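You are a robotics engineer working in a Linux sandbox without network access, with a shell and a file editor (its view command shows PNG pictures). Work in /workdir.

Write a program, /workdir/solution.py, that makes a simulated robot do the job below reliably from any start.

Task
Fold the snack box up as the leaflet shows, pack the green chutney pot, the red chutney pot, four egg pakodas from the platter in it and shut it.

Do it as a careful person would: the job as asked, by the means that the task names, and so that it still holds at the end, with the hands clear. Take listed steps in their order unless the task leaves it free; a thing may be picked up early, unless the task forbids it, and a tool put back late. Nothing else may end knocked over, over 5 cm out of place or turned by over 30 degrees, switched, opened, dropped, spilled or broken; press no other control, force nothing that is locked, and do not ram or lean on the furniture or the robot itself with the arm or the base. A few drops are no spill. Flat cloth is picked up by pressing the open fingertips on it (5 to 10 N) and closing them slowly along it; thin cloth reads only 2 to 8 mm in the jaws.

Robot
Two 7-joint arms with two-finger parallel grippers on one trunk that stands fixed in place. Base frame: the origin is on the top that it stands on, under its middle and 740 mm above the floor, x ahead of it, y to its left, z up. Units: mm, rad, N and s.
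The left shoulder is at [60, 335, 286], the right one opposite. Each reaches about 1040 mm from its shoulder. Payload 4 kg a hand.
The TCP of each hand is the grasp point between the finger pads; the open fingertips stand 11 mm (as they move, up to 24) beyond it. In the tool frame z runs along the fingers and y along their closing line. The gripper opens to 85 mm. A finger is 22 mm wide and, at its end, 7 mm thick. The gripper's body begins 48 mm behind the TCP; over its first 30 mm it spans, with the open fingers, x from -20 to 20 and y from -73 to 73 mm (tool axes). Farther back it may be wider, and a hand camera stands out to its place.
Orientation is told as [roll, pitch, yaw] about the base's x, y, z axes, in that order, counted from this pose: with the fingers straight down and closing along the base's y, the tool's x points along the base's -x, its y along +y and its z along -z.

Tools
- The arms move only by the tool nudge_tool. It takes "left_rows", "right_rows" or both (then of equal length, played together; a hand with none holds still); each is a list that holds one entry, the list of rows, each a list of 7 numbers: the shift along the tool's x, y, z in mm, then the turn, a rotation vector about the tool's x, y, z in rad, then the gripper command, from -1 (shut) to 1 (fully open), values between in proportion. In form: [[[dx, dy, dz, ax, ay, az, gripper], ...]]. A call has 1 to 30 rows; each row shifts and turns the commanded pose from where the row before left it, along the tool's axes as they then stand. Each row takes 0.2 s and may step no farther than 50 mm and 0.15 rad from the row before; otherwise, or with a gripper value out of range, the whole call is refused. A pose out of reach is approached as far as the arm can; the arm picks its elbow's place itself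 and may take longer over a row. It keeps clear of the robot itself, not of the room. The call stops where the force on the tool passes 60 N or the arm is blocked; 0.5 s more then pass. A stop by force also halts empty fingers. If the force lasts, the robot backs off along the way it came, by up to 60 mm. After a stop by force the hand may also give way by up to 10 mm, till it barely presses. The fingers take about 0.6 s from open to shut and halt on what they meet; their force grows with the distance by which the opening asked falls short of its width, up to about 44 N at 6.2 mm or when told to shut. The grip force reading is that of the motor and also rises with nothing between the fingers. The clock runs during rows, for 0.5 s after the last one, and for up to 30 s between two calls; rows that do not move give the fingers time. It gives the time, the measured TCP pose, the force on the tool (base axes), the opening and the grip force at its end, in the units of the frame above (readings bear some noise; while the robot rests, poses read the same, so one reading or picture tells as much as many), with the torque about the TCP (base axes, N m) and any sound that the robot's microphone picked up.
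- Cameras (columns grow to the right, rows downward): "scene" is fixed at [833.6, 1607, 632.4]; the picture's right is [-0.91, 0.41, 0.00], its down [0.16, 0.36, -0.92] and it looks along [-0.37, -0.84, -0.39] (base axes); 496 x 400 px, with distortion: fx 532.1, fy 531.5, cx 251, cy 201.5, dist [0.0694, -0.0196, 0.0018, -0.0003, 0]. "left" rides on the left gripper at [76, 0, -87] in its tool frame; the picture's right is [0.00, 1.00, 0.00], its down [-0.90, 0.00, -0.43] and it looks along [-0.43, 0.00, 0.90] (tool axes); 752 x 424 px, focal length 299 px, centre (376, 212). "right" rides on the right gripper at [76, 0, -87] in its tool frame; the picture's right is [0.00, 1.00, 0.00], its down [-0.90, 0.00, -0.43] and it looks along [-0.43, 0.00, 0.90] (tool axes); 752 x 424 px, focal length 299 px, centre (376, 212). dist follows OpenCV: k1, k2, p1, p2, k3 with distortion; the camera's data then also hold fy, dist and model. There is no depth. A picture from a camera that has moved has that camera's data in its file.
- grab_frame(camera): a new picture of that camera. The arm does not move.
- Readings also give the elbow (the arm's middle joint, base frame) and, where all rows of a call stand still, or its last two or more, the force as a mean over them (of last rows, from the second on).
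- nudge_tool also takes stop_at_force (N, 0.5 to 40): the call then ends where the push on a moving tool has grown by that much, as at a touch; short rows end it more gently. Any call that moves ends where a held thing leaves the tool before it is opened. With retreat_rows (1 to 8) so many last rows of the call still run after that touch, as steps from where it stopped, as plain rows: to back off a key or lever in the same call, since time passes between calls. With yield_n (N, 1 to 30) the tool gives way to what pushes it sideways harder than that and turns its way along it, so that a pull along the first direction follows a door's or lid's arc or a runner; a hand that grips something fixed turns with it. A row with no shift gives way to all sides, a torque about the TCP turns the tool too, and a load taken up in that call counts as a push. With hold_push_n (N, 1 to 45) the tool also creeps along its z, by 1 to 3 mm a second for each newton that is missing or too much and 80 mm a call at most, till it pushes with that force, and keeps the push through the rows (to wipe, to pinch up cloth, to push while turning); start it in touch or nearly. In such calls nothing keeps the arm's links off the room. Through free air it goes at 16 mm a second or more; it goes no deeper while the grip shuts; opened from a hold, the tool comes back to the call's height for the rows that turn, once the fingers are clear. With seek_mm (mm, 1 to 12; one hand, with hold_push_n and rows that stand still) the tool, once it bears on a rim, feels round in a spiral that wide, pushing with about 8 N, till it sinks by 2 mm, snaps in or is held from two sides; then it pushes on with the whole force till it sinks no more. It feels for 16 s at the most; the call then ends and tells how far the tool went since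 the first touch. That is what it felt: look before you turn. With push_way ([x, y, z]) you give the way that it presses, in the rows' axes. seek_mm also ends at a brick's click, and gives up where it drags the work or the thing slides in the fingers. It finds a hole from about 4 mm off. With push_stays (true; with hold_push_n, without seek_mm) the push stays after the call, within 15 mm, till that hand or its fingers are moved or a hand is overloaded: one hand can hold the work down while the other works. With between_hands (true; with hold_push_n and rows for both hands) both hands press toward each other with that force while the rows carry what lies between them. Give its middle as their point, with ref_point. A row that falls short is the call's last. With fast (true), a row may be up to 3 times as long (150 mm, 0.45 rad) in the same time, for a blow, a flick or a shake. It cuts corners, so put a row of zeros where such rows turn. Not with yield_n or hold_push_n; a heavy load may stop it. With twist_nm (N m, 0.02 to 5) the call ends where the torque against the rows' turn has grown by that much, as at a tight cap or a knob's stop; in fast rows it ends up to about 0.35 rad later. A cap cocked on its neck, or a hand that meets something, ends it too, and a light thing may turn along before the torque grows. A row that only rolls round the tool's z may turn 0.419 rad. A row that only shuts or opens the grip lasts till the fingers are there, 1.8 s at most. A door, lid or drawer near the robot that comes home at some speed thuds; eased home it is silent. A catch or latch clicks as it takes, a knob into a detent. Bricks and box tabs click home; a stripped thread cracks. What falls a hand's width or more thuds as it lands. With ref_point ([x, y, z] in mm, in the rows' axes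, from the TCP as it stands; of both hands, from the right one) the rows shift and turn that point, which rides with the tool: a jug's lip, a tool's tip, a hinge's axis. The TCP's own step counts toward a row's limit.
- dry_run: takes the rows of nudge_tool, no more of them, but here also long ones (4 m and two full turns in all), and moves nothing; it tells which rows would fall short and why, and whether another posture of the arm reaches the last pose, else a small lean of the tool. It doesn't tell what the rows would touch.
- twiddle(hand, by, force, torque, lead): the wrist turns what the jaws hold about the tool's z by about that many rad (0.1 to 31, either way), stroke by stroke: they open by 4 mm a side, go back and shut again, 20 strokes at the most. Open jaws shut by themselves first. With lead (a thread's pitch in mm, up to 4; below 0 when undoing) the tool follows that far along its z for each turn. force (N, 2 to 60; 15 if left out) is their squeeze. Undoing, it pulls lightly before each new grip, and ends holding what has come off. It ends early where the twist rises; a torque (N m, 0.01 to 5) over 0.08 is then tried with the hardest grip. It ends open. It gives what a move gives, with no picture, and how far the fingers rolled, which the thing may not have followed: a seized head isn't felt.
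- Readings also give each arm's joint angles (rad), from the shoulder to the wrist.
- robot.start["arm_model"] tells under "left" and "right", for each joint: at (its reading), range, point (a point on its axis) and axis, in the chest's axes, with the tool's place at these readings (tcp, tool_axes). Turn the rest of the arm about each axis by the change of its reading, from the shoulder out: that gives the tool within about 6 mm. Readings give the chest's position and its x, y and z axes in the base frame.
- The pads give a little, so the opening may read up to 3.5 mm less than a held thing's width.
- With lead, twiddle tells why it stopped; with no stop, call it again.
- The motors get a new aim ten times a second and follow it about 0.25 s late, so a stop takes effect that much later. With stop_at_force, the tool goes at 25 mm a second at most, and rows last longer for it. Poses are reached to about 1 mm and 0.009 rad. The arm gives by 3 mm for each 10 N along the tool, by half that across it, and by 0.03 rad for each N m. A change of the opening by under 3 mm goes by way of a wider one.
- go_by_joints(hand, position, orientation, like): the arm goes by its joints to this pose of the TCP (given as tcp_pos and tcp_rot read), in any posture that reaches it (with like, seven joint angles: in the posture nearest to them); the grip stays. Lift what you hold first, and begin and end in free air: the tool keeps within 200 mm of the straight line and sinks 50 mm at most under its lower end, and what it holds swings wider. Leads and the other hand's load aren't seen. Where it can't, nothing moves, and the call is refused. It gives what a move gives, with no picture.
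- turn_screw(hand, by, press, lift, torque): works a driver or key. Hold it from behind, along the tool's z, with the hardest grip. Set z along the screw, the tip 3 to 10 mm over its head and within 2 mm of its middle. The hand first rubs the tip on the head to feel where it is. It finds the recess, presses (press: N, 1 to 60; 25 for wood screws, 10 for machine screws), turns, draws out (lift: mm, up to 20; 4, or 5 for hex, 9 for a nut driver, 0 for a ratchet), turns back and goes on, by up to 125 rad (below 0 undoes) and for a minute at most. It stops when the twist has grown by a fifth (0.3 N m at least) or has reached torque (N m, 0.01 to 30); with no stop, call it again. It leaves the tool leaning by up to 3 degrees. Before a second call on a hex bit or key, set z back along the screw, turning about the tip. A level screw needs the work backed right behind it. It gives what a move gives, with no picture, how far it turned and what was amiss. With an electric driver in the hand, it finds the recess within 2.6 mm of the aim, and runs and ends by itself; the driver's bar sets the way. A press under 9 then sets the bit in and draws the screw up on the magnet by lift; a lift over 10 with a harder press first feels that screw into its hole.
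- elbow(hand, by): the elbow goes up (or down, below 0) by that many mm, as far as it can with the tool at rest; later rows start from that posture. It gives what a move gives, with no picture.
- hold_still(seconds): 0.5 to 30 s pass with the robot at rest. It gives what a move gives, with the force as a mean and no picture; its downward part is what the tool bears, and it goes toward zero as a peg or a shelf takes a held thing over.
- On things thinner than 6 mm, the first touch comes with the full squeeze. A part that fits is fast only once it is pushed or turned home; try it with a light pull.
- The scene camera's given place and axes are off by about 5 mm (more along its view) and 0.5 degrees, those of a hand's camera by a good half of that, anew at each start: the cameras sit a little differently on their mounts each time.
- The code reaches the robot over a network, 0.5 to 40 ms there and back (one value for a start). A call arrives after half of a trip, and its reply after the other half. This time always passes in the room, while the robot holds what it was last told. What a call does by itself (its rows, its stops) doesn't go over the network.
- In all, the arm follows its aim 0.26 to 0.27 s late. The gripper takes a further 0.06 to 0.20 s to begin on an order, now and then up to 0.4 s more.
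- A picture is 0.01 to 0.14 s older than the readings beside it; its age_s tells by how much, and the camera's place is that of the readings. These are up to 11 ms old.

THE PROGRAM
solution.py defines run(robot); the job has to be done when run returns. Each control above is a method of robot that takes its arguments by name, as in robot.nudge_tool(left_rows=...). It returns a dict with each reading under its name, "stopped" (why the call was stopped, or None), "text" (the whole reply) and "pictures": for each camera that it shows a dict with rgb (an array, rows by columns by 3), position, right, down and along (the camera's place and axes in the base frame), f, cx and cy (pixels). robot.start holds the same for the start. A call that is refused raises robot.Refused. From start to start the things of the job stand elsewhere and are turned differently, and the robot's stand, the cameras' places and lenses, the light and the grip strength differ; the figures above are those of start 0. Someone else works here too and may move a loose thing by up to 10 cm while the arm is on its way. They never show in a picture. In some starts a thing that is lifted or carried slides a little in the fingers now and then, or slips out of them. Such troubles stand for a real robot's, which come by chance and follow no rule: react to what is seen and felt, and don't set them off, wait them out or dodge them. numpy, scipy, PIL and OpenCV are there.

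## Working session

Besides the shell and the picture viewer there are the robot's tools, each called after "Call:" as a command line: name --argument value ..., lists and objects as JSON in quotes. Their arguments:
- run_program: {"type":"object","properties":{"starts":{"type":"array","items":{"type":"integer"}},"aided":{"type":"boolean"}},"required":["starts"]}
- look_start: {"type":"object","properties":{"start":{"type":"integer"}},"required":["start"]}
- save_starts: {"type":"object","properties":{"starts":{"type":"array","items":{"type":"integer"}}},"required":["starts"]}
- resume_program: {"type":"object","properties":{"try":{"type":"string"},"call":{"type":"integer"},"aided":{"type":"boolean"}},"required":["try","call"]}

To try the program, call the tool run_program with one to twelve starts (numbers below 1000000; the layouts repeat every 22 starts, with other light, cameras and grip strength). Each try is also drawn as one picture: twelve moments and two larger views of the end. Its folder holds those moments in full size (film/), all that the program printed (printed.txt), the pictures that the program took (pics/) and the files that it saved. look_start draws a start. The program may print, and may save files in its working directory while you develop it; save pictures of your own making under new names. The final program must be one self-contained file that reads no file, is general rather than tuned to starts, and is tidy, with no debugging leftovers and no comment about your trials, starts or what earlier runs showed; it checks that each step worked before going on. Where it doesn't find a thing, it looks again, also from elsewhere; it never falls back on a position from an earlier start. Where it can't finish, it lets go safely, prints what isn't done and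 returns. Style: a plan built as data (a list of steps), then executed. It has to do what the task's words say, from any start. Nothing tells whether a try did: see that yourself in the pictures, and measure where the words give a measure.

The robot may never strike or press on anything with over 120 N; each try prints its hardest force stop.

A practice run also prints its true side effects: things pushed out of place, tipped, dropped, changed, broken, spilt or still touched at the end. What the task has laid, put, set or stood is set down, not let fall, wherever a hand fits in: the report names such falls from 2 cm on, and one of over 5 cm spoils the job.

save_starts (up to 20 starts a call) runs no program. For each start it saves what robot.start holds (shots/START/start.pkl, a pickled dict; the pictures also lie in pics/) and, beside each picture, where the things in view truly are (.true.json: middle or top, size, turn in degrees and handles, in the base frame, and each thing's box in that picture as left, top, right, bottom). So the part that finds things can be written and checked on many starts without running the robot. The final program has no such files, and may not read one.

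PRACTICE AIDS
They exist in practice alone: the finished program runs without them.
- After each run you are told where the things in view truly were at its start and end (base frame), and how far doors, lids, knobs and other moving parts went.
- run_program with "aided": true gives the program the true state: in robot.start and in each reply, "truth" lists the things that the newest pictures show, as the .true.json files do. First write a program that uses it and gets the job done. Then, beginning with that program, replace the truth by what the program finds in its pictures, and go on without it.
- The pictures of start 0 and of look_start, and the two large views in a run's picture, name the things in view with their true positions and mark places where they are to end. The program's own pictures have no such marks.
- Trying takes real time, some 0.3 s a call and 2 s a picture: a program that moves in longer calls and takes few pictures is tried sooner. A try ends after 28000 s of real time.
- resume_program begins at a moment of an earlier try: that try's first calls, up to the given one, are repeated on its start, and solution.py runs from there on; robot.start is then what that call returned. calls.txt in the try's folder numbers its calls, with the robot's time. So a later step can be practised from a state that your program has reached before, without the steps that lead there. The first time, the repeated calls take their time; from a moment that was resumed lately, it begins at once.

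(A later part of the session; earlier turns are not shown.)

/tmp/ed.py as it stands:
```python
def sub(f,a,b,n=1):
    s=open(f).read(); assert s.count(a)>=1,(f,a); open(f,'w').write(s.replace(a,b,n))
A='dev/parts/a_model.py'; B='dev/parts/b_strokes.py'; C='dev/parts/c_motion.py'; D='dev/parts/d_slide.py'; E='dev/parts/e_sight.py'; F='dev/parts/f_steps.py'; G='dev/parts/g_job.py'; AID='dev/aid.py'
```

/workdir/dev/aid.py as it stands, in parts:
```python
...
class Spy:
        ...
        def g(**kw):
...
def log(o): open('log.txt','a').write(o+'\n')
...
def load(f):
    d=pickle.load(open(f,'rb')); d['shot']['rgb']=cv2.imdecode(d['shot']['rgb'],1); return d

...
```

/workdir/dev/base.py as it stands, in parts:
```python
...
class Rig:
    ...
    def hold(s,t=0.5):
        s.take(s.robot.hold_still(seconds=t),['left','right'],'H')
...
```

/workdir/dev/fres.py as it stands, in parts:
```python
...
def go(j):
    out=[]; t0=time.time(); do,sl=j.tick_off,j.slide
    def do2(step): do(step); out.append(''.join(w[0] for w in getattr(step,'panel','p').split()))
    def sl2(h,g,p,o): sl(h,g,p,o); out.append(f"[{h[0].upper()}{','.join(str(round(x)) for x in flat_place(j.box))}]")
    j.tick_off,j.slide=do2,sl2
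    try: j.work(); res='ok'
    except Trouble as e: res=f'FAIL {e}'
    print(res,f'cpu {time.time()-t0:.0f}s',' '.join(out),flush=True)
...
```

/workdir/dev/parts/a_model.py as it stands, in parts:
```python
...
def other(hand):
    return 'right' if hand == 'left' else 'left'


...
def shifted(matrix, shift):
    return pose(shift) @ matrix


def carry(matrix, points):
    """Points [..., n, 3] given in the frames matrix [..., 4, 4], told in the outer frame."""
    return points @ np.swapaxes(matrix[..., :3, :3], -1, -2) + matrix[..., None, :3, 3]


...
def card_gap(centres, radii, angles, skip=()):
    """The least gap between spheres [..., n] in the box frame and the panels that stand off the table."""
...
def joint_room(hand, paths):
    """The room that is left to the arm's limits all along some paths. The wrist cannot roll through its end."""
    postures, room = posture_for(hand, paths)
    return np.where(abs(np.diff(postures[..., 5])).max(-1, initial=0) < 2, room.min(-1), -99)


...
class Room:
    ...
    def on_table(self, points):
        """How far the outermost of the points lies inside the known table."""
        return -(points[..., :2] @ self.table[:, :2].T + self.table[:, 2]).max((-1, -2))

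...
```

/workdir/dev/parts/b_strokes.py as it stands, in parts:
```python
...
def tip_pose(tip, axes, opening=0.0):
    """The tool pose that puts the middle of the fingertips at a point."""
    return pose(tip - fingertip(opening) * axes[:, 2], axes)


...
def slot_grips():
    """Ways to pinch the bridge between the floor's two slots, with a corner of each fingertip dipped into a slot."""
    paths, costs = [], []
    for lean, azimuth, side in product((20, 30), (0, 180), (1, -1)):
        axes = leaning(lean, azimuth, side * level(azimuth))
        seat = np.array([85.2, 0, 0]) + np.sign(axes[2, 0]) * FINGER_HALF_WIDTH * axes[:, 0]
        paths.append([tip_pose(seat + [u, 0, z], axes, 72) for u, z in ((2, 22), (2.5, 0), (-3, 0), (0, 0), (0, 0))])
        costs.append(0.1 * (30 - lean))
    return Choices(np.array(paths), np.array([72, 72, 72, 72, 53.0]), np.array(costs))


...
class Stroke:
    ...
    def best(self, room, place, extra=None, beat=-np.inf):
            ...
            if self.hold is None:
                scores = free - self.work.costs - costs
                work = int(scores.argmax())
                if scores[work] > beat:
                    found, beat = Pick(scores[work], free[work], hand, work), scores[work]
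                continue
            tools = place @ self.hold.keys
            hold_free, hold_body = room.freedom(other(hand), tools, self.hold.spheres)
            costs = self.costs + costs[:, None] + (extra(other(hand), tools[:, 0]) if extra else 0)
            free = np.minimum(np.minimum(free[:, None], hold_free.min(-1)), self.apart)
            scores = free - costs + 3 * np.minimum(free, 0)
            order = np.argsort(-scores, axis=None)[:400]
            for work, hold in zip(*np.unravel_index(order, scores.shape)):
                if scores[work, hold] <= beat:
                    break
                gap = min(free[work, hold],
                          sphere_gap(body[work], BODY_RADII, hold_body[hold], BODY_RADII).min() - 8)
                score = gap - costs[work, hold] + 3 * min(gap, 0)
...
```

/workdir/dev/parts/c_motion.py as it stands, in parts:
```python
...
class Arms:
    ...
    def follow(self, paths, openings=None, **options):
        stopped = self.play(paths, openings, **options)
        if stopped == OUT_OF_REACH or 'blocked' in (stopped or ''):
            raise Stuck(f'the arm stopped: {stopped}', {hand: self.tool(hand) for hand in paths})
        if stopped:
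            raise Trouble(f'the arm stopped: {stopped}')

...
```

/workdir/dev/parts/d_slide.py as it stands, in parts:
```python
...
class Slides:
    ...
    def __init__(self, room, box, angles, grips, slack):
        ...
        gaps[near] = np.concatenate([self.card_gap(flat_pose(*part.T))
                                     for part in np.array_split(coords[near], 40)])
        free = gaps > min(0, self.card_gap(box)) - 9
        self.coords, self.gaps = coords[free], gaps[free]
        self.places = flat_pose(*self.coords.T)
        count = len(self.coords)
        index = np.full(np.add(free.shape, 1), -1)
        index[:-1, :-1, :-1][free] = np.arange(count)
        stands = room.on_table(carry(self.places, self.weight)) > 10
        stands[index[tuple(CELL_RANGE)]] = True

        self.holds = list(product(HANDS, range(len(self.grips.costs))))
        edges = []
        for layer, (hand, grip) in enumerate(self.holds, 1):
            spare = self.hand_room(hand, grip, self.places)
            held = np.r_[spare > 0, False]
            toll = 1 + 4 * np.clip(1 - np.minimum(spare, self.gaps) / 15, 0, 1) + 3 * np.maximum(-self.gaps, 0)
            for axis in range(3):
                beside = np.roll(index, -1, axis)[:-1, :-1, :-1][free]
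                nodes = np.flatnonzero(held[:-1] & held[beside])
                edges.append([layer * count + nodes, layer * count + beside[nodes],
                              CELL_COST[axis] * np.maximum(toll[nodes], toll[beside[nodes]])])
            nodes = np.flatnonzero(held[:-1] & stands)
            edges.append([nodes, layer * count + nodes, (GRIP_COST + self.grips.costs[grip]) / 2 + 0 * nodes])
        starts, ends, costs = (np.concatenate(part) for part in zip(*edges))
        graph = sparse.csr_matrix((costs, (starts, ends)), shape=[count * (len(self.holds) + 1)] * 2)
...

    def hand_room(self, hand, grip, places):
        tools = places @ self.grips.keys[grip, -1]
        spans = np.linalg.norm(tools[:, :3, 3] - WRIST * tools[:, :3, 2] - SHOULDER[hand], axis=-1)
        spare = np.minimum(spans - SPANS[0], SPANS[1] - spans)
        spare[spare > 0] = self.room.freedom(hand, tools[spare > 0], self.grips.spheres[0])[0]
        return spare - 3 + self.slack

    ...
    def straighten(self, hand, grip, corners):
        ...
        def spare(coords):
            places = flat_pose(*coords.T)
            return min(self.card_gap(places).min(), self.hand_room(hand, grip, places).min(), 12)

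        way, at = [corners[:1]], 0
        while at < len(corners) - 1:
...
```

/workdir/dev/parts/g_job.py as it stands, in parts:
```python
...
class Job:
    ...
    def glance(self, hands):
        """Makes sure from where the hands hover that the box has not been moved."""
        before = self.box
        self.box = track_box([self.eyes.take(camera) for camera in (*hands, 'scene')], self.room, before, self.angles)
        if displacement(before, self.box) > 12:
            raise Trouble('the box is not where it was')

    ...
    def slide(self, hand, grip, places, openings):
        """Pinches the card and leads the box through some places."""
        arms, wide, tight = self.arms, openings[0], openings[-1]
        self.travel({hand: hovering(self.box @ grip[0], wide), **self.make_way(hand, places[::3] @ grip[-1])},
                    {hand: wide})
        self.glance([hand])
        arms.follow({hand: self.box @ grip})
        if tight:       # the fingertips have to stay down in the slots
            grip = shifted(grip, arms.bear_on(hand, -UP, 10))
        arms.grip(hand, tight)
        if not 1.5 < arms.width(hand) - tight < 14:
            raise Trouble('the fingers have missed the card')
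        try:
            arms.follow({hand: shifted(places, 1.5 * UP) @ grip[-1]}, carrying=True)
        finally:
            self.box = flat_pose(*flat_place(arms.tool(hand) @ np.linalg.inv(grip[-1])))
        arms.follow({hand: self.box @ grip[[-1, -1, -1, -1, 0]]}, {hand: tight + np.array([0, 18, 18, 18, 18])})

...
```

```bash
cd /workdir; dev/lg 082_start67 30 110 190 | cut -c1-190
```

```text
#30 t50 n4 | L -344,229,167 F0,1,1 w85 g0 de83 | R -59,-58,151 F0,-0,0 w85 g0 de94 
#31 t51 elbo0 | L -344,229,167 F1,1,-1 w85 g0 de51  left hand OOR: row 1
#32 t53 elbo0 | R -60,-57,152 F-0,1,0 w85 g0 de41  right hand OOR: row 1
#34 t54 n3 | R -18,-62,142 F1,-1,1 w85 g0 de48 
@36 cal 6:  t54 [93s]
@36 move 164,112,-96:  t54 [107s]
#37 t75 n1 | L -345,229,182 F-0,1,0 w85 g0 de48 
#38 t76 n1 | R -17,-63,157 F-0,-1,-0 w85 g0 de48 
#39 t78 n4 | L -156,130,157 F0,-1,-0 w85 g0 de10 | R 33,-92,206 F1,-0,-1 w85 g0 de22 
#40 t79 n3 | L -66,19,148 F0,1,0 w85 g0 de13 | R 79,-141,248 F1,-1,-0 w85 g0 de8 
@42 recover: lfe6/-0 t79 [148s]
#43 t94 n6 | L 94,166,296 F1,0,0 w85 g0 de32 | R 87,-20,102 F1,-1,1 w72 g0 de6 
#44 t95 n1 | L 140,180,330 F1,0,0 w85 g0 de38 | R 97,-1,78 F1,0,-0 w72 g0 de8 
#47 t97 n6 | R 93,-1,7 F-2,-0,6 w72 g1 de11 
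#48 t98 n1 | R 93,-1,7 F-1,0,12 w74 g4 de11 
#49 t100 n4 | R 92,-0,6 F-4,-1,19 w58 g15 de11 
#50 t106 n30 | R 59,-81,7 F-7,1,15 w57 g13 de7 
#51 t107 n1 | R 66,-81,7 F-5,1,15 w57 g13 de10 
#52 t109 n5 | R 97,0,24 F0,1,0 w71 g0 de11 
#53 t110 n6 | R 55,-4,236 F-0,0,0 w71 g0 de5 
#56 t113 n5 | L 57,295,330 F1,0,-0 w85 g0 de39 | R 63,3,179 F-1,-0,0 w72 g0 de71 
#57 t114 elbo0 | R 63,2,179 F0,-0,-0 w72 g0 de56  right hand OOR: row 1
#58 t116 n5 | L 60,322,330 F0,-0,-0 w85 g0 de42 | R 79,5,125 F0,1,0 w72 g0 de118 
#59 t118 elbo0 | R 79,4,125 F0,-0,1 w72 g0 de47  right hand OOR: row 1
#60 t120 n5 | L 62,348,329 F1,-1,0 w85 g0 de21 | R 94,2,83 F-0,1,1 w72 g0 de99 
#61 t120 elbo0 | R 94,2,83 F1,-1,0 w72 g0 de78  right hand OOR: row 1
#62 t121 n1 | L 62,351,330 F-1,-0,-0 w85 g0 de22 | R 96,1,77 F-0,-0,0 w72 g0 de88 
#63 t122 elbo0 | R 97,1,77 F0,-1,0 w72 g0 de73  right hand OOR: row 1
#66 t124 n6 | R 93,0,7 F-2,-1,3 w73 g1 de76 
#67 t125 elbo0 | R 93,1,7 F-1,-1,3 w73 g1 de29  right hand OOR: row 1
#68 t126 n1 | R 93,1,6 F-1,1,13 w73 g4 de37 
#69 t128 n4 | R 93,-0,6 F-2,-1,20 w58 g15 de34 
#70 t132 n19 | R 26,-7,7 F6,-1,21 w58 g15 de27 
#71 t136 n18 | R -123,-22,7 F8,5,20 w55 g7 de6 
#72 t138 n18 | R -169,-34,8 F1,1,3 w52 g1 de2 LT7r
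#73 t140 n1 | L -350,39,345 F-0,-0,0 w85 g0 de22 
#74 t140 n2 | R 100,-0,79 F0,0,-0 w53 g0 de18 
#75 t143 n10 | L -28,-316,300 F1,0,0 w85 g0 de60 | R 43,5,152 F0,-0,-1 w53 g0 de28 
#76 t144 elbo0 | L -28,-316,301 F1,-0,0 w85 g0 de60  left hand OOR: row 1
#77 t147 n10 | L 372,-255,254 F-1,0,-0 w85 g0 de82 | R -45,2,224 F-0,-1,-0 w53 g0 de45 
#78 t148 elbo0 | L 372,-256,253 F0,0,1 w85 g0 de63  left hand OOR: row 1
#79 t149 n1 | L 401,-230,248 F1,-0,0 w85 g0 de65 | R -54,1,231 F0,0,0 w53 g0 de45 
#80 t150 elbo0 | L 401,-230,248 F-0,0,0 w85 g0 de56  left hand OOR: row 1
#83 t152 n5 | L 314,-347,214 F0,0,-0 w85 g0 de68 | R -5,29,246 F-0,-1,-0 w53 g0 de115 
#84 t153 elbo0 | L 314,-347,214 F0,0,0 w85 g0 de59  left hand OOR: row 1
#85 t155 elbo0 | R -5,29,247 F0,1,0 w53 g0 de43  right hand OOR: row 1
#86 t157 n5 | L 321,-345,181 F1,0,-0 w85 g0 de66 | R 33,14,271 F-0,-1,-0 w53 g0 de73 
#87 t158 elbo0 | L 321,-345,181 F0,0,-0 w85 g0 de57  left hand OOR: row 1
#88 t159 elbo0 | R 33,14,271 F0,-1,0 w53 g0 de44  right hand OOR: row 1
#89 t160 n2 | L 324,-343,169 F-0,-0,0 w85 g0 de62 | R 54,4,282 F1,-1,0 w53 g0 de52 
#90 t161 elbo0 | L 324,-343,169 F0,-0,1 w85 g0 de62  left hand OOR: row 1
@92 recover:  t161 [320s]
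#93 t178 n4 | R 69,13,215 F-1,-0,-0 w72 g0 de41 
#94 t180 n5 | R 87,7,150 F1,-0,0 w72 g0 de114 
#95 t181 elbo0 | R 87,7,149 F-0,-0,0 w72 g0 de54  right hand OOR: row 1
#96 t183 n6 | R 99,1,88 F-0,0,0 w72 g0 de134 
#97 t185 elbo0 | R 98,1,87 F-0,0,-0 w72 g0 de52  right hand OOR: row 1
#98 t186 n1 | R 98,0,77 F0,-1,-0 w72 g0 de65 
#99 t187 elbo0 | R 98,0,77 F-0,-0,1 w72 g0 de15  right hand OOR: row 1
#102 t189 n6 | R 94,-0,6 F-1,1,3 w72 g0 de18 
#103 t190 n1 | R 95,-1,6 F-3,2,11 w73 g4 de18 
#104 t192 n4 | R 95,-2,6 F-5,3,17 w58 g14 de19 
#105 t193 n7 | R 69,3,9 F-0,1,2 w53 g1 de30 LT4r
#106 t194 n1 | L 449,-246,184 F0,-0,-0 w85 g0 de57 
#107 t195 elbo0 | L 449,-246,184 F1,-0,0 w85 g0 de52  left hand OOR: row 1
#108 t196 n2 | R 96,-2,77 F1,-0,2 w53 g0 de18 
#109 t198 n4 | R -53,3,232 F-1,0,-1 w52 g0 de24 
```

```bash
cd /workdir; ls -d */ | head; d=$(ls -d */082_start37* 2>/dev/null || find . -maxdepth 3 -name '082_start37*'); echo $d; grep -n "joint 4" -r $d/printed.txt | head -5 | cut -c1-300; grep -n "^@" $d/printed.txt | tail -22 | cut -c1-160; sed -n 198,273p dev/parts/a_model.py
```

```text
dev/
pics/
runs/
shots/
start0/
runs/082_start37
16:@37 cal 5:  | @60 move 253,362,5:  | @82 rw: rw95 rfe-45 rbe-44 | @97 move 213,379,5: rw90 | @126 lw: lfe-43 lbe-41 lw94 | @137 move 236,443,-49:  | @162 lfe
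# ---------------------------------------------------------------- the robot

SHOULDER = {'left': np.array([60.0, 330, 286]), 'right': np.array([60.0, -330, 286])}
JOINT_SIGNS = {'left': np.array([-1, 1, 1, 1, 1, 1, 1]), 'right': np.array([1, 1, -1, 1, -1, 1, -1])}
ELBOW_SWIVEL = {'left': 0.0, 'right': 0.0}     # how far each arm keeps its elbow from the top
UPPER_ARM, FOREARM, WRIST = 420.8, 314.4, 309.5
SPANS = (260, 726)      # how near to the shoulder and how far from it the wrist may be
MAST_SWING = 1.9        # rad; beyond this an arm is behind the mast
FULL_OPENING = 85.0
FINGER_HALF_WIDTH, FINGER_THICKNESS = 11.0, 7.0
GIVE_ALONG, GIVE_ACROSS = 0.3, 0.62     # mm that the fingertip gives for each newton
HALF_TURN = np.diag([-1.0, -1, 1])
ARM_RADII = np.array([58.0, 58, 62, 52, 52])
HAND_RADII = np.array([11.0, 13, 18, 22, 20] * 2 + [42, 42, 30, 22, 48, 46, 58])
STAND = np.array([[x, y, z, r] for x, y, z, r in
                  [(0, 0, 25, 52), (42, 0, 60, 36), (-60, 0, 60, 42), (-130, 0, 860, 85)]
                  + [(-0.22 * z, 0, z, 38) for z in range(120, 800, 60)]
                  + [(60, y, z, 50) for y in (-330, 330) for z in (20, 70, 120, 170)]
                  + [(60, y, z, 66) for y in (-330, 330) for z in (230, 286)]], float)
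MAST = STAND[(STAND[:, 1] == 0) & (STAND[:, 2] > 250)]


def fingertip(opening):
    """How far the fingertips stand beyond the TCP."""
    return np.sqrt(57.06 ** 2 - (opening / 2 - 6.5) ** 2) - 33.36


def hand_spheres(opening):
    """Centres, in the tool frame, of the spheres of HAND_RADII: fingers, body, camera and wrist."""
    half, tip = opening / 2, fingertip(opening)
    finger = [(half + 3, tip - 11), (half + 6, tip - 32), (half + 17, tip - 52), (40 + half / 4, -66),
              (half / 2 + 8, -38)]
    return np.array([(0, side * y, z) for side in (-1, 1) for y, z in finger]
                    + [(0, 0, -85), (0, 0, -125), (78, 0, -97), (48, 0, -122), (0, 0, -178), (0, 0, -240),
                       (0, 0, -WRIST)], float)


def yaw_pitch(yaw, pitch):
    cy, sy, cp, sp = np.cos(yaw), np.sin(yaw), np.cos(pitch), np.sin(pitch)
    rows = [cy * cp, -sy, cy * sp, sy * cp, cy, sy * sp, -sp, 0 * sp, cp]
    return np.stack(rows, -1).reshape(*np.shape(yaw), 3, 3)


def arm_plane(hand, swing, rise):
    """Axes with z from the shoulder to the wrist and the elbow toward -x."""
    return yaw_pitch(swing, np.pi / 2 - rise) @ turn(UP, ELBOW_SWIVEL[hand])


def elbow_angles(span):
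    """The angles (rad) that the upper arm and the forearm make with the line from shoulder to wrist."""
    span = np.clip(span, 120, UPPER_ARM + FOREARM - 0.1)
    return (np.arccos((span ** 2 + UPPER_ARM ** 2 - FOREARM ** 2) / (2 * span * UPPER_ARM)),
            np.arccos((span ** 2 + FOREARM ** 2 - UPPER_ARM ** 2) / (2 * span * FOREARM)))


def posture_for(hand, tool):
    """The wrist's swing, rise and span from the shoulder and its three joint angles (rad, mm) at the tool poses,
    and the room in mm that is left to the arm's limits."""
    wrist = tool[..., :3, 3] - WRIST * tool[..., :3, 2] - SHOULDER[hand]
    span, out = np.linalg.norm(wrist, axis=-1), np.linalg.norm(wrist[..., :2], axis=-1)
    swing, rise = np.arctan2(wrist[..., 1], wrist[..., 0]), np.arctan2(wrist[..., 2], out)
    upper, lower = elbow_angles(span)
    forearm = arm_plane(hand, swing, rise) @ yaw_pitch(0 * span, lower)
    rest = np.swapaxes(forearm, -1, -2) @ tool[..., :3, :3] @ HALF_TURN
    twist = np.arctan2(rest[..., 1, 2], rest[..., 0, 2])
    bend = np.arccos(np.clip(rest[..., 2, 2], -1, 1))
    roll = np.arctan2(rest[..., 2, 1], -rest[..., 2, 0])
    if ELBOW_SWIVEL[hand]:
        shoulder = np.minimum(1.45 - rise, MAST_SWING + np.sign(SHOULDER[hand][1]) * swing)
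    else:
        shoulder = 1.45 - rise - upper
    spare = np.min([2.9 - abs(swing), 2.5 - abs(twist), bend - 0.15, 2.0 - bend, 2.9 - abs(roll), shoulder], 0)
    room = np.min([span - SPANS[0], SPANS[1] - span, out - 200, 150 * spare], 0)
    return np.stack([swing, rise, span, twist, bend, roll], -1), room
```

```bash
cd /workdir; d=runs/082_start37; ls $d; cat dev/lg; grep -o "@[0-9]* [a-z]*[^|]*" $d/printed.txt | sed -n '18,34p' | cut -c1-100; grep -rl "joint 4" $d | head
```

```text
calls.txt
film
film.png
log.pkl
log.txt
p005_left.pkl
p011_left.pkl
p012_scene.pkl
p021_left.pkl
p025_right.pkl
p032_right.pkl
p036_right.pkl
p037_scene.pkl
p042_left.pkl
p043_scene.pkl
p055_right.pkl
p056_scene.pkl
p059_left.pkl
p060_scene.pkl
p065_right.pkl
p066_left.pkl
p067_scene.pkl
p081_right.pkl
p082_scene.pkl
p085_left.pkl
p086_scene.pkl
p096_left.pkl
p097_scene.pkl
p105_left.pkl
p106_right.pkl
p107_scene.pkl
p125_right.pkl
p126_scene.pkl
p128_left.pkl
p129_scene.pkl
p136_right.pkl
p137_scene.pkl
p145_left.pkl
p146_right.pkl
p147_scene.pkl
p161_right.pkl
p162_scene.pkl
p167_right.pkl
p168_left.pkl
p169_scene.pkl
p184_right.pkl
p185_scene.pkl
p188_left.pkl
p189_right.pkl
p190_scene.pkl
p203_right.pkl
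p204_scene.pkl
p209_left.pkl
p210_right.pkl
p211_scene.pkl
p225_right.pkl
p226_scene.pkl
p229_left.pkl
p230_right.pkl
p231_scene.pkl
p246_right.pkl
p247_scene.pkl
p253_left.pkl
p254_scene.pkl
p263_right.pkl
p264_scene.pkl
p271_right.pkl
p272_left.pkl
p273_scene.pkl
p289_right.pkl
p290_scene.pkl
p294_left.pkl
p295_scene.pkl
p305_right.pkl
p306_scene.pkl
p308_left.pkl
p309_right.pkl
p310_scene.pkl
p325_right.pkl
p326_scene.pkl
p328_right.pkl
p329_scene.pkl
p337_right.pkl
p338_scene.pkl
p343_left.pkl
p344_scene.pkl
p352_right.pkl
p353_scene.pkl
p355_right.pkl
p356_left.pkl
p357_scene.pkl
p371_left.pkl
p372_scene.pkl
p376_right.pkl
p377_left.pkl
p378_scene.pkl
p392_right.pkl
p393_scene.pkl
p397_right.pkl
p398_left.pkl
p399_scene.pkl
p415_right.pkl
p416_scene.pkl
p419_right.pkl
p420_left.pkl
p421_scene.pkl
p431_right.pkl
p432_scene.pkl
p437_left.pkl
p438_scene.pkl
p451_left.pkl
p452_scene.pkl
p455_left.pkl
p458_left.pkl
p460_left.pkl
p468_left.pkl
p469_scene.pkl
p472_left.pkl
p475_left.pkl
p477_left.pkl
p483_left.pkl
p484_scene.pkl
p488_left.pkl
p490_left.pkl
p493_left.pkl
p495_left.pkl
p502_left.pkl
p503_scene.pkl
p507_left.pkl
p509_left.pkl
p512_left.pkl
p514_left.pkl
p521_left.pkl
p522_scene.pkl
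p526_left.pkl
p528_left.pkl
p531_left.pkl
p533_left.pkl
p541_left.pkl
p542_scene.pkl
p546_left.pkl
p548_left.pkl
p551_left.pkl
p553_left.pkl
p561_left.pkl
p562_scene.pkl
p566_left.pkl
p568_left.pkl
p571_left.pkl
p573_left.pkl
p581_left.pkl
p582_scene.pkl
p586_left.pkl
p595_right.pkl
p596_left.pkl
p597_scene.pkl
p623_left.pkl
p624_scene.pkl
p628_right.pkl
p629_left.pkl
p630_scene.pkl
p656_left.pkl
p657_scene.pkl
p659_right.pkl
p660_scene.pkl
p665_left.pkl
p666_scene.pkl
p670_left.pkl
p671_scene.pkl
p675_left.pkl
p676_scene.pkl
p680_left.pkl
p681_scene.pkl
p685_left.pkl
p686_scene.pkl
p690_left.pkl
p691_scene.pkl
p695_left.pkl
p696_scene.pkl
p700_left.pkl
p701_scene.pkl
p705_left.pkl
p706_scene.pkl
p710_left.pkl
p711_scene.pkl
p715_left.pkl
p716_scene.pkl
pics
printed.txt
solution.py
state_126.pkl
state_137.pkl
state_162.pkl
state_185.pkl
state_204.pkl
state_226.pkl
state_247.pkl
state_264.pkl
state_290.pkl
state_306.pkl
state_326.pkl
state_353.pkl
state_37.pkl
state_372.pkl
state_393.pkl
state_416.pkl
state_432.pkl
state_452.pkl
state_469.pkl
state_488.pkl
state_507.pkl
state_526.pkl
state_546.pkl
state_566.pkl
state_586.pkl
state_60.pkl
state_624.pkl
state_666.pkl
state_671.pkl
state_676.pkl
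state_681.pkl
state_686.pkl
state_691.pkl
state_696.pkl
state_701.pkl
state_706.pkl
state_711.pkl
state_716.pkl
state_82.pkl
state_97.pkl
#!/bin/bash
# lg RUN from to [width]
awk -v a=$2 -v b=$3 '{n=substr($1,2)+0} n>=a&&n<=b' /workdir/runs/$1/log.txt | sed 's/hardest press of base.*//; s/nudg/n/' | cut -c1-${4:-130}
@393 lwg: lwg86 
@416 rwg: rwg88 
@432 bw: bw36/29 
@452 move 344,511,-91: lf53 
@469 recover:  
@488 p:  
@507 p:  e4 
@526 p:  
@546 p:  
@566 p:  e3 
@586 p:  e7 
@624 recover: bw52/29 l45 
@666 recover: lf0 bw88/84 l60 e3 
@666 move 344,539,-90:  e3 
@671 recover:  e3 
@671 move 344,538,-90:  e3 
@676 recover:  e3 
runs/082_start37/log.txt
runs/082_start37/p624_scene.pkl
runs/082_start37/p660_scene.pkl
runs/082_start37/p685_left.pkl
runs/082_start37/p691_scene.pkl
runs/082_start37/p670_left.pkl
runs/082_start37/p630_scene.pkl
runs/082_start37/p665_left.pkl
runs/082_start37/p657_scene.pkl
runs/082_start37/p676_scene.pkl
```

```bash
cd /workdir; dev/lg 082_start37 590 626 200 | cut -c1-200; cat > /tmp/j4.py <<'E'
import pickle,sys,numpy as np
L=pickle.load(open('/workdir/runs/082_start37/log.pkl','rb'))
print(type(L),len(L)); e=L[610]; print(type(e), e.keys() if isinstance(e,dict) else [type(x) for x in e])
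E
python /tmp/j4.py
```

```text
#590 t983 n4 | L -256,-37,180 F-0,1,-0 w0 g17 de3 | R 129,-70,153 F1,-0,-1 w0 g20 de111 
#591 t985 elbo0 | R 129,-70,154 F0,0,-0 w0 g20 de6 
#592 t987 n4 | L -330,-15,145 F0,0,-0 w0 g17 de2 | R 96,-14,98 F0,0,-1 w0 g19 de80 
#593 t988 elbo0 | R 97,-13,98 F-1,-0,-1 w0 g20 de9 
#594 t989 n1 | L -346,-0,128 F-1,1,0 w0 g18 de2 | R 94,-0,79 F1,-0,0 w0 g19 de25 
#598 t991 n3 | R 93,1,56 F1,-1,5 w0 g14 de26 
#599 t992 n6 | R 94,1,55 F2,-1,18 w0 g14 de26 
#600 t998 n27 | L -2,-2,127 F-1,1,1 w0 g14 de18 | R 94,1,55 F1,-1,21 w0 g14 de27 
#601 t999 n1 | R 101,0,57 F0,0,0 w0 g20 de26 
#602 t1002 n9 | L 18,0,103 F-1,-0,1 w0 g14 de17 | R 126,-0,70 F-1,-1,-0 w0 g19 de28 
#603 t1002 n1 | L 17,0,103 F0,0,1 w0 g14 de17 | R 122,-0,71 F-0,0,0 w0 g19 de26 
#604 t1003 n1 | L 17,0,103 F1,1,1 w0 g14 de17 | R 118,-1,70 F-0,0,0 w0 g20 de26 
#605 t1004 n1 | L 17,0,103 F0,0,1 w0 g13 de17 | R 116,-0,68 F0,-0,1 w0 g19 de25 
#606 t1005 n1 | L 17,0,103 F-0,-1,1 w0 g14 de17 | R 113,-1,68 F1,1,0 w0 g14 de25 
#607 t1006 n1 | L 16,0,104 F-3,-0,3 w0 g15 de19 | R 109,-0,66 F3,-1,0 w0 g14 de21 
#608 t1006 n1 | L 14,1,105 F-4,-1,5 w0 g14 de15 | R 106,-0,64 F4,-1,-1 w0 g14 de16 
#609 t1007 n1 | L 14,1,106 F-4,-1,5 w0 g14 de18 | R 103,-0,64 F4,-1,0 w0 g14 de13 
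#610 t1008 n1 | L 13,0,107 F-3,-0,4 w0 g14 de18 | R 100,-0,63 F4,-1,0 w0 g14 de6 
#611 t1009 n1 | L 13,0,108 F-4,-1,2 w0 g14 de17 | R 99,-0,63 F4,-1,-0 w0 g14 de6 
#612 t1010 n1 | L 13,0,108 F-4,-0,3 w0 g14 de17 | R 99,-0,63 F3,-1,-0 w0 g15 de6  right hand OOR: row 1 (row 1: joint 4 at its end (1 is at the shoulder); short by 6.0 mm and 0.0 rad)
#613 t1010 n1 | L 13,0,108 F-3,0,4 w0 g14 de16 | R 96,-0,62 F4,0,-0 w0 g14 de5 
#614 t1011 n1 | L 13,0,108 F-3,-0,5 w0 g14 de16 | R 96,-0,62 F4,0,0 w0 g14 de5  right hand OOR: row 1 (row 1: joint 4 at its end (1 is at the shoulder); short by 5.0 mm and 0.0 rad)
#615 t1014 n12 | L 24,-0,76 F-0,0,2 w0 g13 de22 | R 155,-2,75 F1,-0,-0 w0 g19 de36 
#616 t1016 n1 | L 25,-0,64 F-0,0,0 w0 g14 de20 stopped in row 1 (left hand): the force on the tool changed by as much as was asked
#617 t1017 n2 | L 11,0,112 F1,-0,-0 w0 g18 de14 
#618 t1018 n1 | L 11,1,127 F-0,-1,0 w0 g14 de13 
#619 t1018 n1 | R 155,-3,89 F-0,0,-2 w0 g19 de39 
#620 t1020 n5 | L -80,32,220 F1,-0,0 w0 g17 de40 
#621 t1021 n3 | L -143,52,287 F-0,-0,0 w0 g17 de68 
#622 t1023 elbo0 | L -143,52,288 F0,-0,0 w0 g17 de42  left hand OOR: row 1
@624 recover: bw52/29 l45 t1023 [1703s]
#625 t1029 n5 | L -234,18,229 F-0,-0,0 w0 g17 de40 | R 123,-2,81 F0,1,0 w0 g19 de32 
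#626 t1031 n4 | L -316,-28,175 F0,0,0 w0 g17 de66 | R 95,0,76 F-0,-0,-0 w0 g19 de34 
<class 'dict'> 23Traceback (most recent call last):
  File "/tmp/j4.py", line 3, in <module>
    print(type(L),len(L)); e=L[610]; print(type(e), e.keys() if isinstance(e,dict) else [type(x) for x in e])
                             ~^^^^^
KeyError: 610
```

```bash
cd /workdir; cat > /tmp/e1.py <<'E'
exec(open('/tmp/ed.py').read())
sub(B,"""            costs = self.costs + costs[:, None] + (extra(other(hand), tools[:, 0]) if extra else 0)
""","""            if self.handover:
                hold_free = np.minimum(hold_free, joint_room(other(hand), place @ self.hold.paths)[:, None] - 4)
            costs = self.costs + costs[:, None] + (extra(other(hand), tools[:, 0]) if extra else 0)
""")
E
python /tmp/e1.py; for r in 082_start45 082_start32 081_start36; do echo $r; grep -n "missed" runs/$r/printed.txt | head -3| cut -c1-100; grep -B3 -A1 -E "w(5[0-9]|6[0-9]|7[0-3]) g([3-9]|1[0-9]|[2-9][0-9]) " runs/$r/log.txt | awk '{n=substr($1,2)+0} n<135' | grep -E "[LR] (9[0-9]|8[0-9]|7[0-9]),-?[0-9],-?[0-9]+ " | sed 's/hardest press of base.*//; s/nudg/n/' | cut -c1-90 | head -28; done; sed -n '/def bear_on/,/def [a-z_]*(self/p' dev/parts/c_motion.py; sed -n '/def grip/,/def [a-z_]*(self/p' dev/parts/c_motion.py
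```

```text
082_start45
1:get set: the fingers have missed the card
2:get set: the fingers have missed the card
3:get set: the fingers have missed the card
#43 t89 elbo0 | R 97,0,78 F0,-0,-0 w72 g0 de41  right hand OOR: row 1
#46 t91 n6 | R 94,-0,8 F-0,1,7 w73 g2 de43 
#47 t92 n1 | R 94,-0,8 F0,1,13 w74 g4 de43 
#48 t94 n4 | R 95,-0,8 F-2,0,22 w54 g9 de42 
#63 t121 n2 | R 96,-0,78 F-1,-0,0 w73 g0 de71 
#64 t122 elbo0 | R 96,0,78 F1,-1,0 w73 g0 de35  right hand OOR: row 1
#67 t124 n6 | R 95,-1,8 F-2,1,4 w73 g1 de38 
#68 t125 n1 | R 95,-1,8 F2,0,15 w73 g4 de38 
#69 t127 n4 | R 94,-0,7 F-2,1,26 w52 g8 de34 
#83 t153 n2 | R 96,-0,77 F0,-1,0 w72 g0 de70 
#84 t154 elbo0 | R 96,-0,77 F0,1,-1 w72 g0 de42  right hand OOR: row 1
#87 t156 n6 | R 94,-1,8 F1,0,11 w72 g3 de41 
#88 t158 n4 | R 94,-0,8 F-1,-1,19 w54 g9 de39 
#102 t184 n2 | R 98,1,77 F-0,-0,0 w72 g0 de84 
#103 t185 elbo0 | R 98,1,77 F-0,1,-0 w72 g0 de28  right hand OOR: row 1
#106 t187 n6 | R 96,1,8 F3,-0,12 w73 g2 de24 
#107 t189 n4 | R 95,1,8 F-0,0,17 w53 g7 de26 
#121 t214 n2 | R 96,0,79 F0,1,-0 w73 g0 de72 
#122 t216 elbo0 | R 96,0,79 F0,-0,0 w73 g0 de43  right hand OOR: row 1
#125 t218 n6 | R 92,1,7 F-2,-0,0 w73 g0 de41 
#126 t219 n1 | R 91,1,6 F0,0,18 w72 g7 de41 
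#127 t221 n4 | R 90,-0,6 F-1,-2,26 w58 g29 de36 
#129 t225 n5 | R 95,1,21 F0,-0,1 w71 g0 de38 
082_start32
1:get set: the fingers have missed the card
2:get set: the fingers have missed the card
3:get set: the fingers have missed the card
#37 t86 n1 | L 80,1,74 F-0,0,-1 w72 g0 de50 | R -173,-262,250 F-0,0,1 w85 g0 de4 
#40 t88 n6 | L 79,-1,8 F0,1,8 w73 g2 de52 
#41 t89 n1 | L 79,-1,8 F0,1,16 w74 g6 de48 
#42 t92 n4 | L 78,-1,7 F2,1,21 w54 g4 de48 
#43 t96 n4 | L 79,0,11 F-0,0,0 w67 g0 de51 
#52 t112 n6 | L 71,2,9 F-1,-1,1 w72 g0 de49 
#53 t113 n1 | L 71,2,8 F-3,1,20 w74 g7 de48 
#54 t115 n4 | L 72,2,8 F1,1,32 w53 g12 de49 
#55 t117 n4 | L 74,2,11 F-1,-0,0 w65 g0 de46 
#61 t133 n6 | L 81,-3,80 F-1,1,-0 w72 g0 de44 
#64 t135 n6 | L 79,-2,8 F3,-1,8 w73 g2 de45 
#65 t136 n1 | L 79,-2,8 F1,0,9 w73 g2 de42 
#66 t138 n4 | L 78,-1,7 F2,2,19 w54 g7 de44 
#67 t141 n4 | L 79,-2,11 F-0,-1,1 w67 g0 de48 
#73 t155 n6 | L 73,-2,77 F-1,0,-0 w72 g0 de42 
#76 t157 n6 | L 75,-1,6 F1,1,10 w72 g3 de42 
#77 t159 n4 | L 76,-0,6 F3,1,18 w58 g25 de43 
#80 t166 n5 | L 78,-3,25 F-1,0,1 w70 g0 de7 
081_start36
1:get set: the fingers have missed the card
#32 t70 n6 | L 78,-1,78 F-0,-0,1 w72 g0 de45 | R -86,-158,247 F-1,-0,0 w85 g0 de23 
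#35 t72 n6 | L 79,-0,8 F1,0,7 w72 g2 de43 
#36 t73 n1 | L 79,-0,8 F1,-0,12 w73 g4 de43 
#37 t75 n4 | L 78,0,8 F2,1,23 w54 g9 de45 
#38 t78 n4 | L 79,0,11 F0,0,-1 w66 g0 de46 
#45 t96 n6 | L 81,1,78 F0,-1,-0 w73 g0 de31 | R -164,-181,168 F0,1,0 w85 g0 de15 
#48 t98 n6 | L 78,1,9 F1,2,7 w73 g2 de35 
#49 t99 n1 | L 78,1,8 F0,1,14 w74 g4 de33 
#50 t101 n4 | L 78,1,8 F2,3,22 w55 g9 de29 
#53 t112 n5 | L 77,1,26 F-1,-1,0 w71 g0 de3 
    def bear_on(self, hand, way, force):
        """Leads a hand on along a way till it pushes with a force, as the arm's give differs with its posture; gives
        the shift that this took."""
        start, further = self.aim[hand], 0.0
        for _ in range(4):
            missing = force + self.force(hand) @ way
            if missing < 1.2 or further > 17:
                break
            further += min(0.85 * missing, 7)
            self.follow({hand: [shifted(start, further * way)]})
        return further * way

    def wait(self, seconds):
    def grip(self, hand, opening):
        self.follow({hand: [self.aim[hand]] * 4}, {hand: opening})

    def grasp(self, hand):
```

```bash
cd /workdir; grep -n "box" dev/aid.py | head -20 | cut -c1-170; cat > /tmp/sg.py <<'E'
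import glob,re
rows=[]
for f in sorted(glob.glob('/workdir/runs/0[6-8]*/log.txt')):
    prev=None
    for l in open(f):
        m=re.match(r'#(\d+) t\d+ nudg(\d+) \| ([LR]) (-?\d+),(-?\d+),(-?\d+) F(\S+) w(\d+) g(\d+)',l)
        if not m: continue
        w=int(m[8]); u,v,z=int(m[4]),int(m[5]),int(m[6])
        if prev and 70<=prev[0]<=76 and prev[3]<13 and 60<prev[1]<110 and m[2]=='4' and w<64:
            rows.append((prev[1],prev[2],prev[3],w,int(m[9]),f.split('/')[-2][:11]))
        prev=(w,u,v,z)
for r in sorted(rows): print(*r,'OK' if r[3]>55 else '--',end=' | ')
E
python /tmp/sg.py; grep -n "slot\|SLIT" dev/parts/a_model.py | head
```

```text
18:                    box=j.box,angles=dict(j.angles),packed=list(j.packed),mounts=dict(j.eyes.mounts),room=None if j.room is None else (j.room.leaflet,j.room.platter,j.
22:                B=j.box if j is not None and j.box is not None else np.eye(4)
36:def true_box(seen,all_):
37:    """box pose from hinge pivots"""
38:    b=next((x for x in seen if x['name']=='snack box'),None)
55:    pickle.dump(dict(box=j.box,angles=j.angles,packed=j.packed,room=(j.room.leaflet,j.room.platter,j.room.table),todo=[[t.title for t in g] for g in j.todo],opening=a.
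59:    j.box,j.angles,j.packed,j.room=st['box'],st['angles'],st['packed'],Room(*st['room']); j.todo=[[by[t] for t in g] for g in st['todo']]
73:            j.told.update(new); b=true_box(spy.seen,spy.truth)
74:            o=f"@{spy.n} {what}: {ch}"+(f" e{displacement(b,j.box):.0f}" if b is not None and displacement(b,j.box)>3 else ''); log(o+f' t{spy.clock:.0f} [{time.time()
79:            Base.get_ready(j); T=spy.truth; j.report('cal '+' '.join(f"{np.linalg.norm(getattr(j.room,a)[:2,3]-T[n]['centre'][:2]):.0f}" for a,n in(('leaflet','snack b
80:        def move_box(j): Base.move_box(j); j.report('move '+','.join(str(round(x)) for x in flat_place(j.box)))
96:    j.robot.tag='peek'; j.robot.grab_frame(camera=cam); j.robot.tag=''; a=true_angles(j.robot.seen); b=true_box(j.robot.seen,j.robot.truth)
98:    d=flat_place(np.linalg.inv(j.box)@b) if b is not None else [0,0,0]
71 2 8 53 12 082_start32 -- | 73 0 6 58 10 082_start24 OK | 73 2 6 57 32 075_start10 OK | 74 -4 6 59 20 082_start34 OK | 74 0 7 58 21 082_start29 OK | 75 -2 7 58 19 076_start10 OK | 75 -2 10 55 4 076_start19 -- | 75 -1 6 58 25 082_start32 OK | 75 -1 7 58 14 076_start15 OK | 75 -1 7 58 18 076_start16 OK | 75 0 6 58 14 082_start37 OK | 75 0 7 58 14 076_start6 OK | 75 0 7 58 18 076_start10 OK | 76 -2 6 58 22 081_start41 OK | 76 0 6 58 15 081_start48 OK | 76 0 6 58 15 082_start33 OK | 76 1 7 58 16 076_start25 OK | 76 2 4 58 20 081_start38 OK | 77 -2 8 55 6 076_start10 -- | 77 -1 6 58 37 075_start10 OK | 77 1 6 58 13 076_start12 OK | 77 1 6 58 19 076_start21 OK | 78 -3 6 58 13 082_start47 OK | 78 0 6 58 19 081_start28 OK | 78 1 8 55 9 081_start36 -- | 78 2 6 58 37 075_start10 OK | 79 -2 8 54 7 082_start32 -- | 79 -1 8 54 4 082_start32 -- | 79 0 8 54 9 081_start36 -- | 91 1 6 58 29 082_start45 OK | 93 -1 7 58 15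 082_start67 OK | 93 0 5 58 15 082_start53 OK | 93 1 6 58 15 082_start67 OK | 93 1 8 58 16 081_start23 OK | 94 -2 7 57 20 076_start1 OK | 94 -1 8 54 9 082_start45 -- | 94 0 5 58 17 081_start31 OK | 94 0 8 54 9 082_start45 -- | 94 0 8 56 13 076_start1 OK | 94 1 6 57 15 082_start75 OK | 95 -1 6 58 14 082_start67 OK | 95 -1 8 52 8 082_start45 -- | 96 0 8 54 2 076_start12 -- | 96 0 8 56 7 082_start67 OK | 96 1 8 53 7 082_start45 -- | 97 1 8 54 7 076_start1 -- | 98 0 8 55 7 081_start48 -- | 
```

```bash
cd /workdir; cat > /tmp/e2.py <<'E'
exec(open('/tmp/ed.py').read())
sub(B,"""        paths.append([tip_pose(seat + [u, 0, z], axes, 72) for u, z in ((2, 22), (2.5, 0), (-3, 0), (0, 0), (0, 0))])
""","""        paths.append([tip_pose(seat + [u, 0, z], axes, 72) for u, z in ((2, 22), (2.5, 0), (-3.5, 0), (0, 0), (0, 0))])
""")
sub(B,"np.array([85.2, 0, 0])","np.array([83.8, 0, 0])")
sub(G,"""        self.glance([hand])
        arms.follow({hand: self.box @ grip})
""","""        self.glance([hand])
        grip = shifted(grip, (0, -2, 2)[self.failures % 3] * U)
        arms.follow({hand: self.box @ grip})
""")
sub(D,"""        stands = room.on_table(carry(self.places, self.weight)) > 10
""","""        stands = self.footing(self.places) > 0
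""")
sub(D,"""            toll = 1 + 4 * np.clip(1 - np.minimum(spare, self.gaps) / 15, 0, 1) + 3 * np.maximum(-self.gaps, 0)
""","""            toll = (1 + 4 * np.clip(1 - np.minimum(spare, self.gaps) / 15, 0, 1) + 3 * np.maximum(-self.gaps, 0)
                    + 5 * ~stands)
""")
sub(D,"""    def hand_room(self, hand, grip, places):
""","""    def footing(self, places):
        \"\"\"How safely the box would stay on the table if it were let go.\"\"\"
        return self.room.on_table(carry(places, self.weight)) - 10

    def hand_room(self, hand, grip, places):
""")
sub(D,"""            return min(self.card_gap(places).min(), self.hand_room(hand, grip, places).min(), 12)
""","""            return min(self.card_gap(places).min(), self.hand_room(hand, grip, places).min(),
                       self.footing(places).min() + 12, 12)
""")
E
python /tmp/e2.py; cat dev/fres.py | cut -c1-220; grep -o "@[0-9]* [a-z]*[^|]*" runs/082_start53/printed.txt | head -8 | cut -c1-80; ls runs/082_start53/state* runs/082_start75/state* | xargs -n1 basename | tr '\n' ' '; head -c 900 runs/082_start75/printed.txt; sed -n '/^class Route/,/^class [A-Z]/p' dev/parts/c_motion.py
```

```text
"""fake resume: python dev/fres.py RUN CALL"""
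src=open('/workdir/dev/fake.py').read().split("if __name__")[0]; exec(src)
import traceback
def readings(run):
    f=open(f'/workdir/runs/{run}/log.pkl','rb'); o={}
    while True:
        try: d=pickle.load(f); o[d['n']]=d
        except EOFError: return o
def resume(run,call):
    st=pickle.load(open(f'/workdir/runs/{run}/state_{call}.pkl','rb')); R=readings(run); r=R[max(k for k in R if k<=call)]
    rb=Fake(int(run.split('start')[1])); j=Job(rb); by={t.title:t for g in PLAN for t in g}; ELBOW_SWIVEL.update(st['swivel'])
    rb.T={h:pose(r[h+'_tcp_pos'],Rotation.from_euler('xyz',r[h+'_tcp_rot']).as_matrix()@DOWN_POSE) for h in HANDS}
    j.arms.reading.update(r); j.arms.note(rb.reply()); j.arms.settle(); j.arms.opening=st['opening']
    j.box,j.angles,j.packed,j.room=st['box'],st['angles'],st['packed'],Room(*st['room']); j.todo=[[by[t] for t in g] for g in st['todo']]
    j.get_ready=lambda:None; j.arms.astray=lambda h,l=0:False; W.world=j.box,j.room
    return j
def go(j):
    out=[]; t0=time.time(); do,sl=j.tick_off,j.slide
    def do2(step): do(step); out.append(''.join(w[0] for w in getattr(step,'panel','p').split()))
    def sl2(h,g,p,o): sl(h,g,p,o); out.append(f"[{h[0].upper()}{','.join(str(round(x)) for x in flat_place(j.box))}]")
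    j.tick_off,j.slide=do2,sl2
    try: j.work(); res='ok'
    except Trouble as e: res=f'FAIL {e}'
    print(res,f'cpu {time.time()-t0:.0f}s',' '.join(out),flush=True)
if __name__=='__main__':
    for a in sys.argv[1:]: r,c=a.split(':'); go(resume(r,int(c)))
@33 cal 3 4:  
@48 move 116,-165,61:  
@75 lw: lw92 lfe-38 lbe-36 
@75 move 111,-163,62:  
@81 recover:  
@81 move 111,-163,62:  
@86 recover:  
@86 move 112,-163,62:  
state_101.pkl state_107.pkl state_113.pkl state_118.pkl state_124.pkl state_129.pkl state_138.pkl state_144.pkl state_152.pkl state_33.pkl state_48.pkl state_75.pkl state_81.pkl state_86.pkl state_91.pkl state_102.pkl state_127.pkl state_143.pkl state_166.pkl state_181.pkl state_187.pkl state_192.pkl state_197.pkl state_222.pkl state_227.pkl state_245.pkl state_277.pkl state_290.pkl state_31.pkl state_315.pkl state_331.pkl state_359.pkl state_383.pkl state_390.pkl state_409.pkl state_42.pkl state_444.pkl state_465.pkl state_486.pkl state_513.pkl state_519.pkl state_525.pkl state_530.pkl state_535.pkl state_540.pkl state_545.pkl state_550.pkl state_555.pkl state_560.pkl state_565.pkl state_570.pkl state_65.pkl state_75.pkl crease the inner wall: there is no free way for the hands
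crease the inner wall: there is no free way for the hands
crease the inner wall: there is no free way for the hands
raise the front wall: there is no free way for the hands
get set: the arm stopped: a pose is out of reach
crease the right wing: there is no free way for the hands
get set: there is no free way for the hands
get set: there is no free way for the hands
get set: there is no free way for the hands
get set: there is no free way for the hands
get set: there is no free way for the hands
get set: there is no free way for the hands
get set: there is no free way for the hands
get set: there is no free way for the hands
get set: there is no free way for the hands
get set: there is no free way for the hands
get set: there is no free way for the hands
get set: there is no free way for the hands
get set: there is no free way for class Route:
    """Finds paths that keep the hands clear of everything. A state holds the postures of both arms."""

    def __init__(self, room, box, angles, openings, free_hands, carrying):
        self.room, self.to_box, self.angles = room, np.linalg.inv(box), angles
        self.spheres = {hand: hand_spheres(openings[hand]) for hand in HANDS}
        self.free_hands, self.carrying, self.needed = free_hands, carrying, 0

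    def gaps(self, states):
        bodies, found = [], []
        for hand, postures in zip(HANDS, np.swapaxes(states, 0, 1)):
            tools = tool_for(hand, postures)
            free, body = self.room.freedom(hand, tools, self.spheres[hand], passing=True)
            bodies.append(body)
            if hand in self.free_hands:
                found += [free, card_gap(carry(self.to_box, body), BODY_RADII, self.angles) - 4,
                          (body[..., 2] - BODY_RADII).min(-1) - 20]
                if hand == self.carrying:
                    found.append(card_gap(carry(self.to_box @ tools, 13 * UP[None]), 22, self.angles))
        return np.array([*found, sphere_gap(bodies[0], BODY_RADII, bodies[1], BODY_RADII) - 8]).T

    @staticmethod
    def line(start, end, fineness=1):
        """The states after start, a row's time apart."""
        shift = max(np.linalg.norm(np.diff(tool_for(hand, np.array([start[n], end[n]]))[:, :3, 3], axis=0))
                    for n, hand in enumerate(HANDS))
        count = int(max((abs(end - start) * SLOWNESS).max() / 0.2, shift / 55)) + 1
        return np.linspace(start, end, fineness * count + 1)[1:]

    def advance(self, start, end):
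        """The states on the line that can be reached, and whether these are all."""
        states = self.line(start, end, 3)
        clear = np.logical_and.accumulate((self.gaps(states) >= self.needed).all(-1))
        return states[clear], clear[-1]

    def search(self, ends, movers, rng, tries):
        """Grows a tree of ways from either end till the two meet; gives the corners of the way found."""
        if self.advance(*ends)[1]:
            return list(ends)
        trees = [[[end]] for end in ends]
        for attempt in range(tries):
            grown, met = trees[attempt % 2], trees[1 - attempt % 2]
            spread = min(0.3 + attempt / 60, 1.3) * np.array([0.5, 0.2, 90, 0.25, 0.25, 0.5])
            aim = ends[0] + rng.uniform(0, 1, (2, 1)) * (ends[1] - ends[0])
            aim += spread * rng.normal([0, 1, 0, 0, 1, 0], 1, (2, 6))
            way = self.nearest(grown, np.where(movers[:, None], aim, ends[0]))
            moved = movers & (rng.uniform(size=2) < 0.7) if movers.all() else movers
            states, _ = self.advance(way[-1], np.where(moved[:, None], aim, way[-1]))
            if len(states) > 3:
                grown.append(way + [states[-2]])
                rest = self.nearest(met, states[-2])
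                if self.advance(states[-2], rest[-1])[1]:
                    return (grown[-1] + rest[::-1])[::-1 if attempt % 2 else 1]
        return None

    @staticmethod
    def nearest(ways, state):
        return ways[int((((np.array([way[-1] for way in ways]) - state) * SLOWNESS) ** 2).sum((1, 2)).argmin())]

    def by_turns(self, ends, rng):
        """A way on which one arm swings aside and waits there while the other one goes to its goal."""
        for swing, (hand, first) in product((0, 50, -35, 115), zip(HANDS, np.eye(2, dtype=bool))):
            stops, way = ends[[0, 0, 1, 1]], level(swing * np.sign(SHOULDER[hand][1]))
            stops[1:3, first] = posture_for(hand, pose(SHOULDER[hand] + 360 * way - 80 * UP, tool_axes(-UP, way)))[0]
            if (self.gaps(stops) >= self.needed).all():
                corners = [stops[0]]
                for leg, movers in enumerate((first, ~first, first)):
                    found = corners and self.search(stops[leg:leg + 2], movers, rng, 150)
                    corners = found and corners + found[1:]
                if corners:
                    return corners
        return None

    def shorten(self, corners, rng):
        for _ in range(25):
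            first, last = sorted(rng.uniform(0, len(corners) - 1, 2))
            cut = [corners[int(at)] + at % 1 * (corners[int(at) + 1] - corners[int(at)]) for at in (first, last)]
            if int(first) < int(last) and self.advance(*cut)[1]:
                corners = corners[:int(first) + 1] + cut + corners[int(last) + 1:]
        way, at = corners[:1], 0
        while at < len(corners) - 1:
            at = next((to for to in range(len(corners) - 1, at + 1, -1) if self.advance(corners[at], corners[to])[1]),
                      at + 1)
            way.append(corners[at])
        return way

    def plan(self, starts, goals, rng):
        """The paths to the goals. A free hand that has no goal moves only if it must let the other one pass."""
        ends = np.array([[posture_for(hand, tools[hand])[0] for hand in HANDS] for tools in (starts, starts | goals)])
        self.needed = np.minimum(self.gaps(ends).min(0) - 3, 0)
        told, free = (np.isin(HANDS, list(hands)) for hands in (goals, self.free_hands))
        corners = (self.search(ends, told, rng, 120) or self.search(ends, free, rng, 250)
                   or (self.by_turns(ends, rng) if free.all() else None) or self.search(ends, free, rng, 600))
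        if corners is None:
            raise NoWay('there is no free way for the hands', goals)
        if len(corners) > 2:
            corners = self.shorten(corners, rng)
        states = np.vstack([self.line(start, end) for start, end in zip(corners, corners[1:])])
        return {hand: tool_for(hand, states[:, n]) for n, hand in enumerate(HANDS)
                if hand in goals or np.ptp(states[:, n], axis=0).max() > 1e-6}
```

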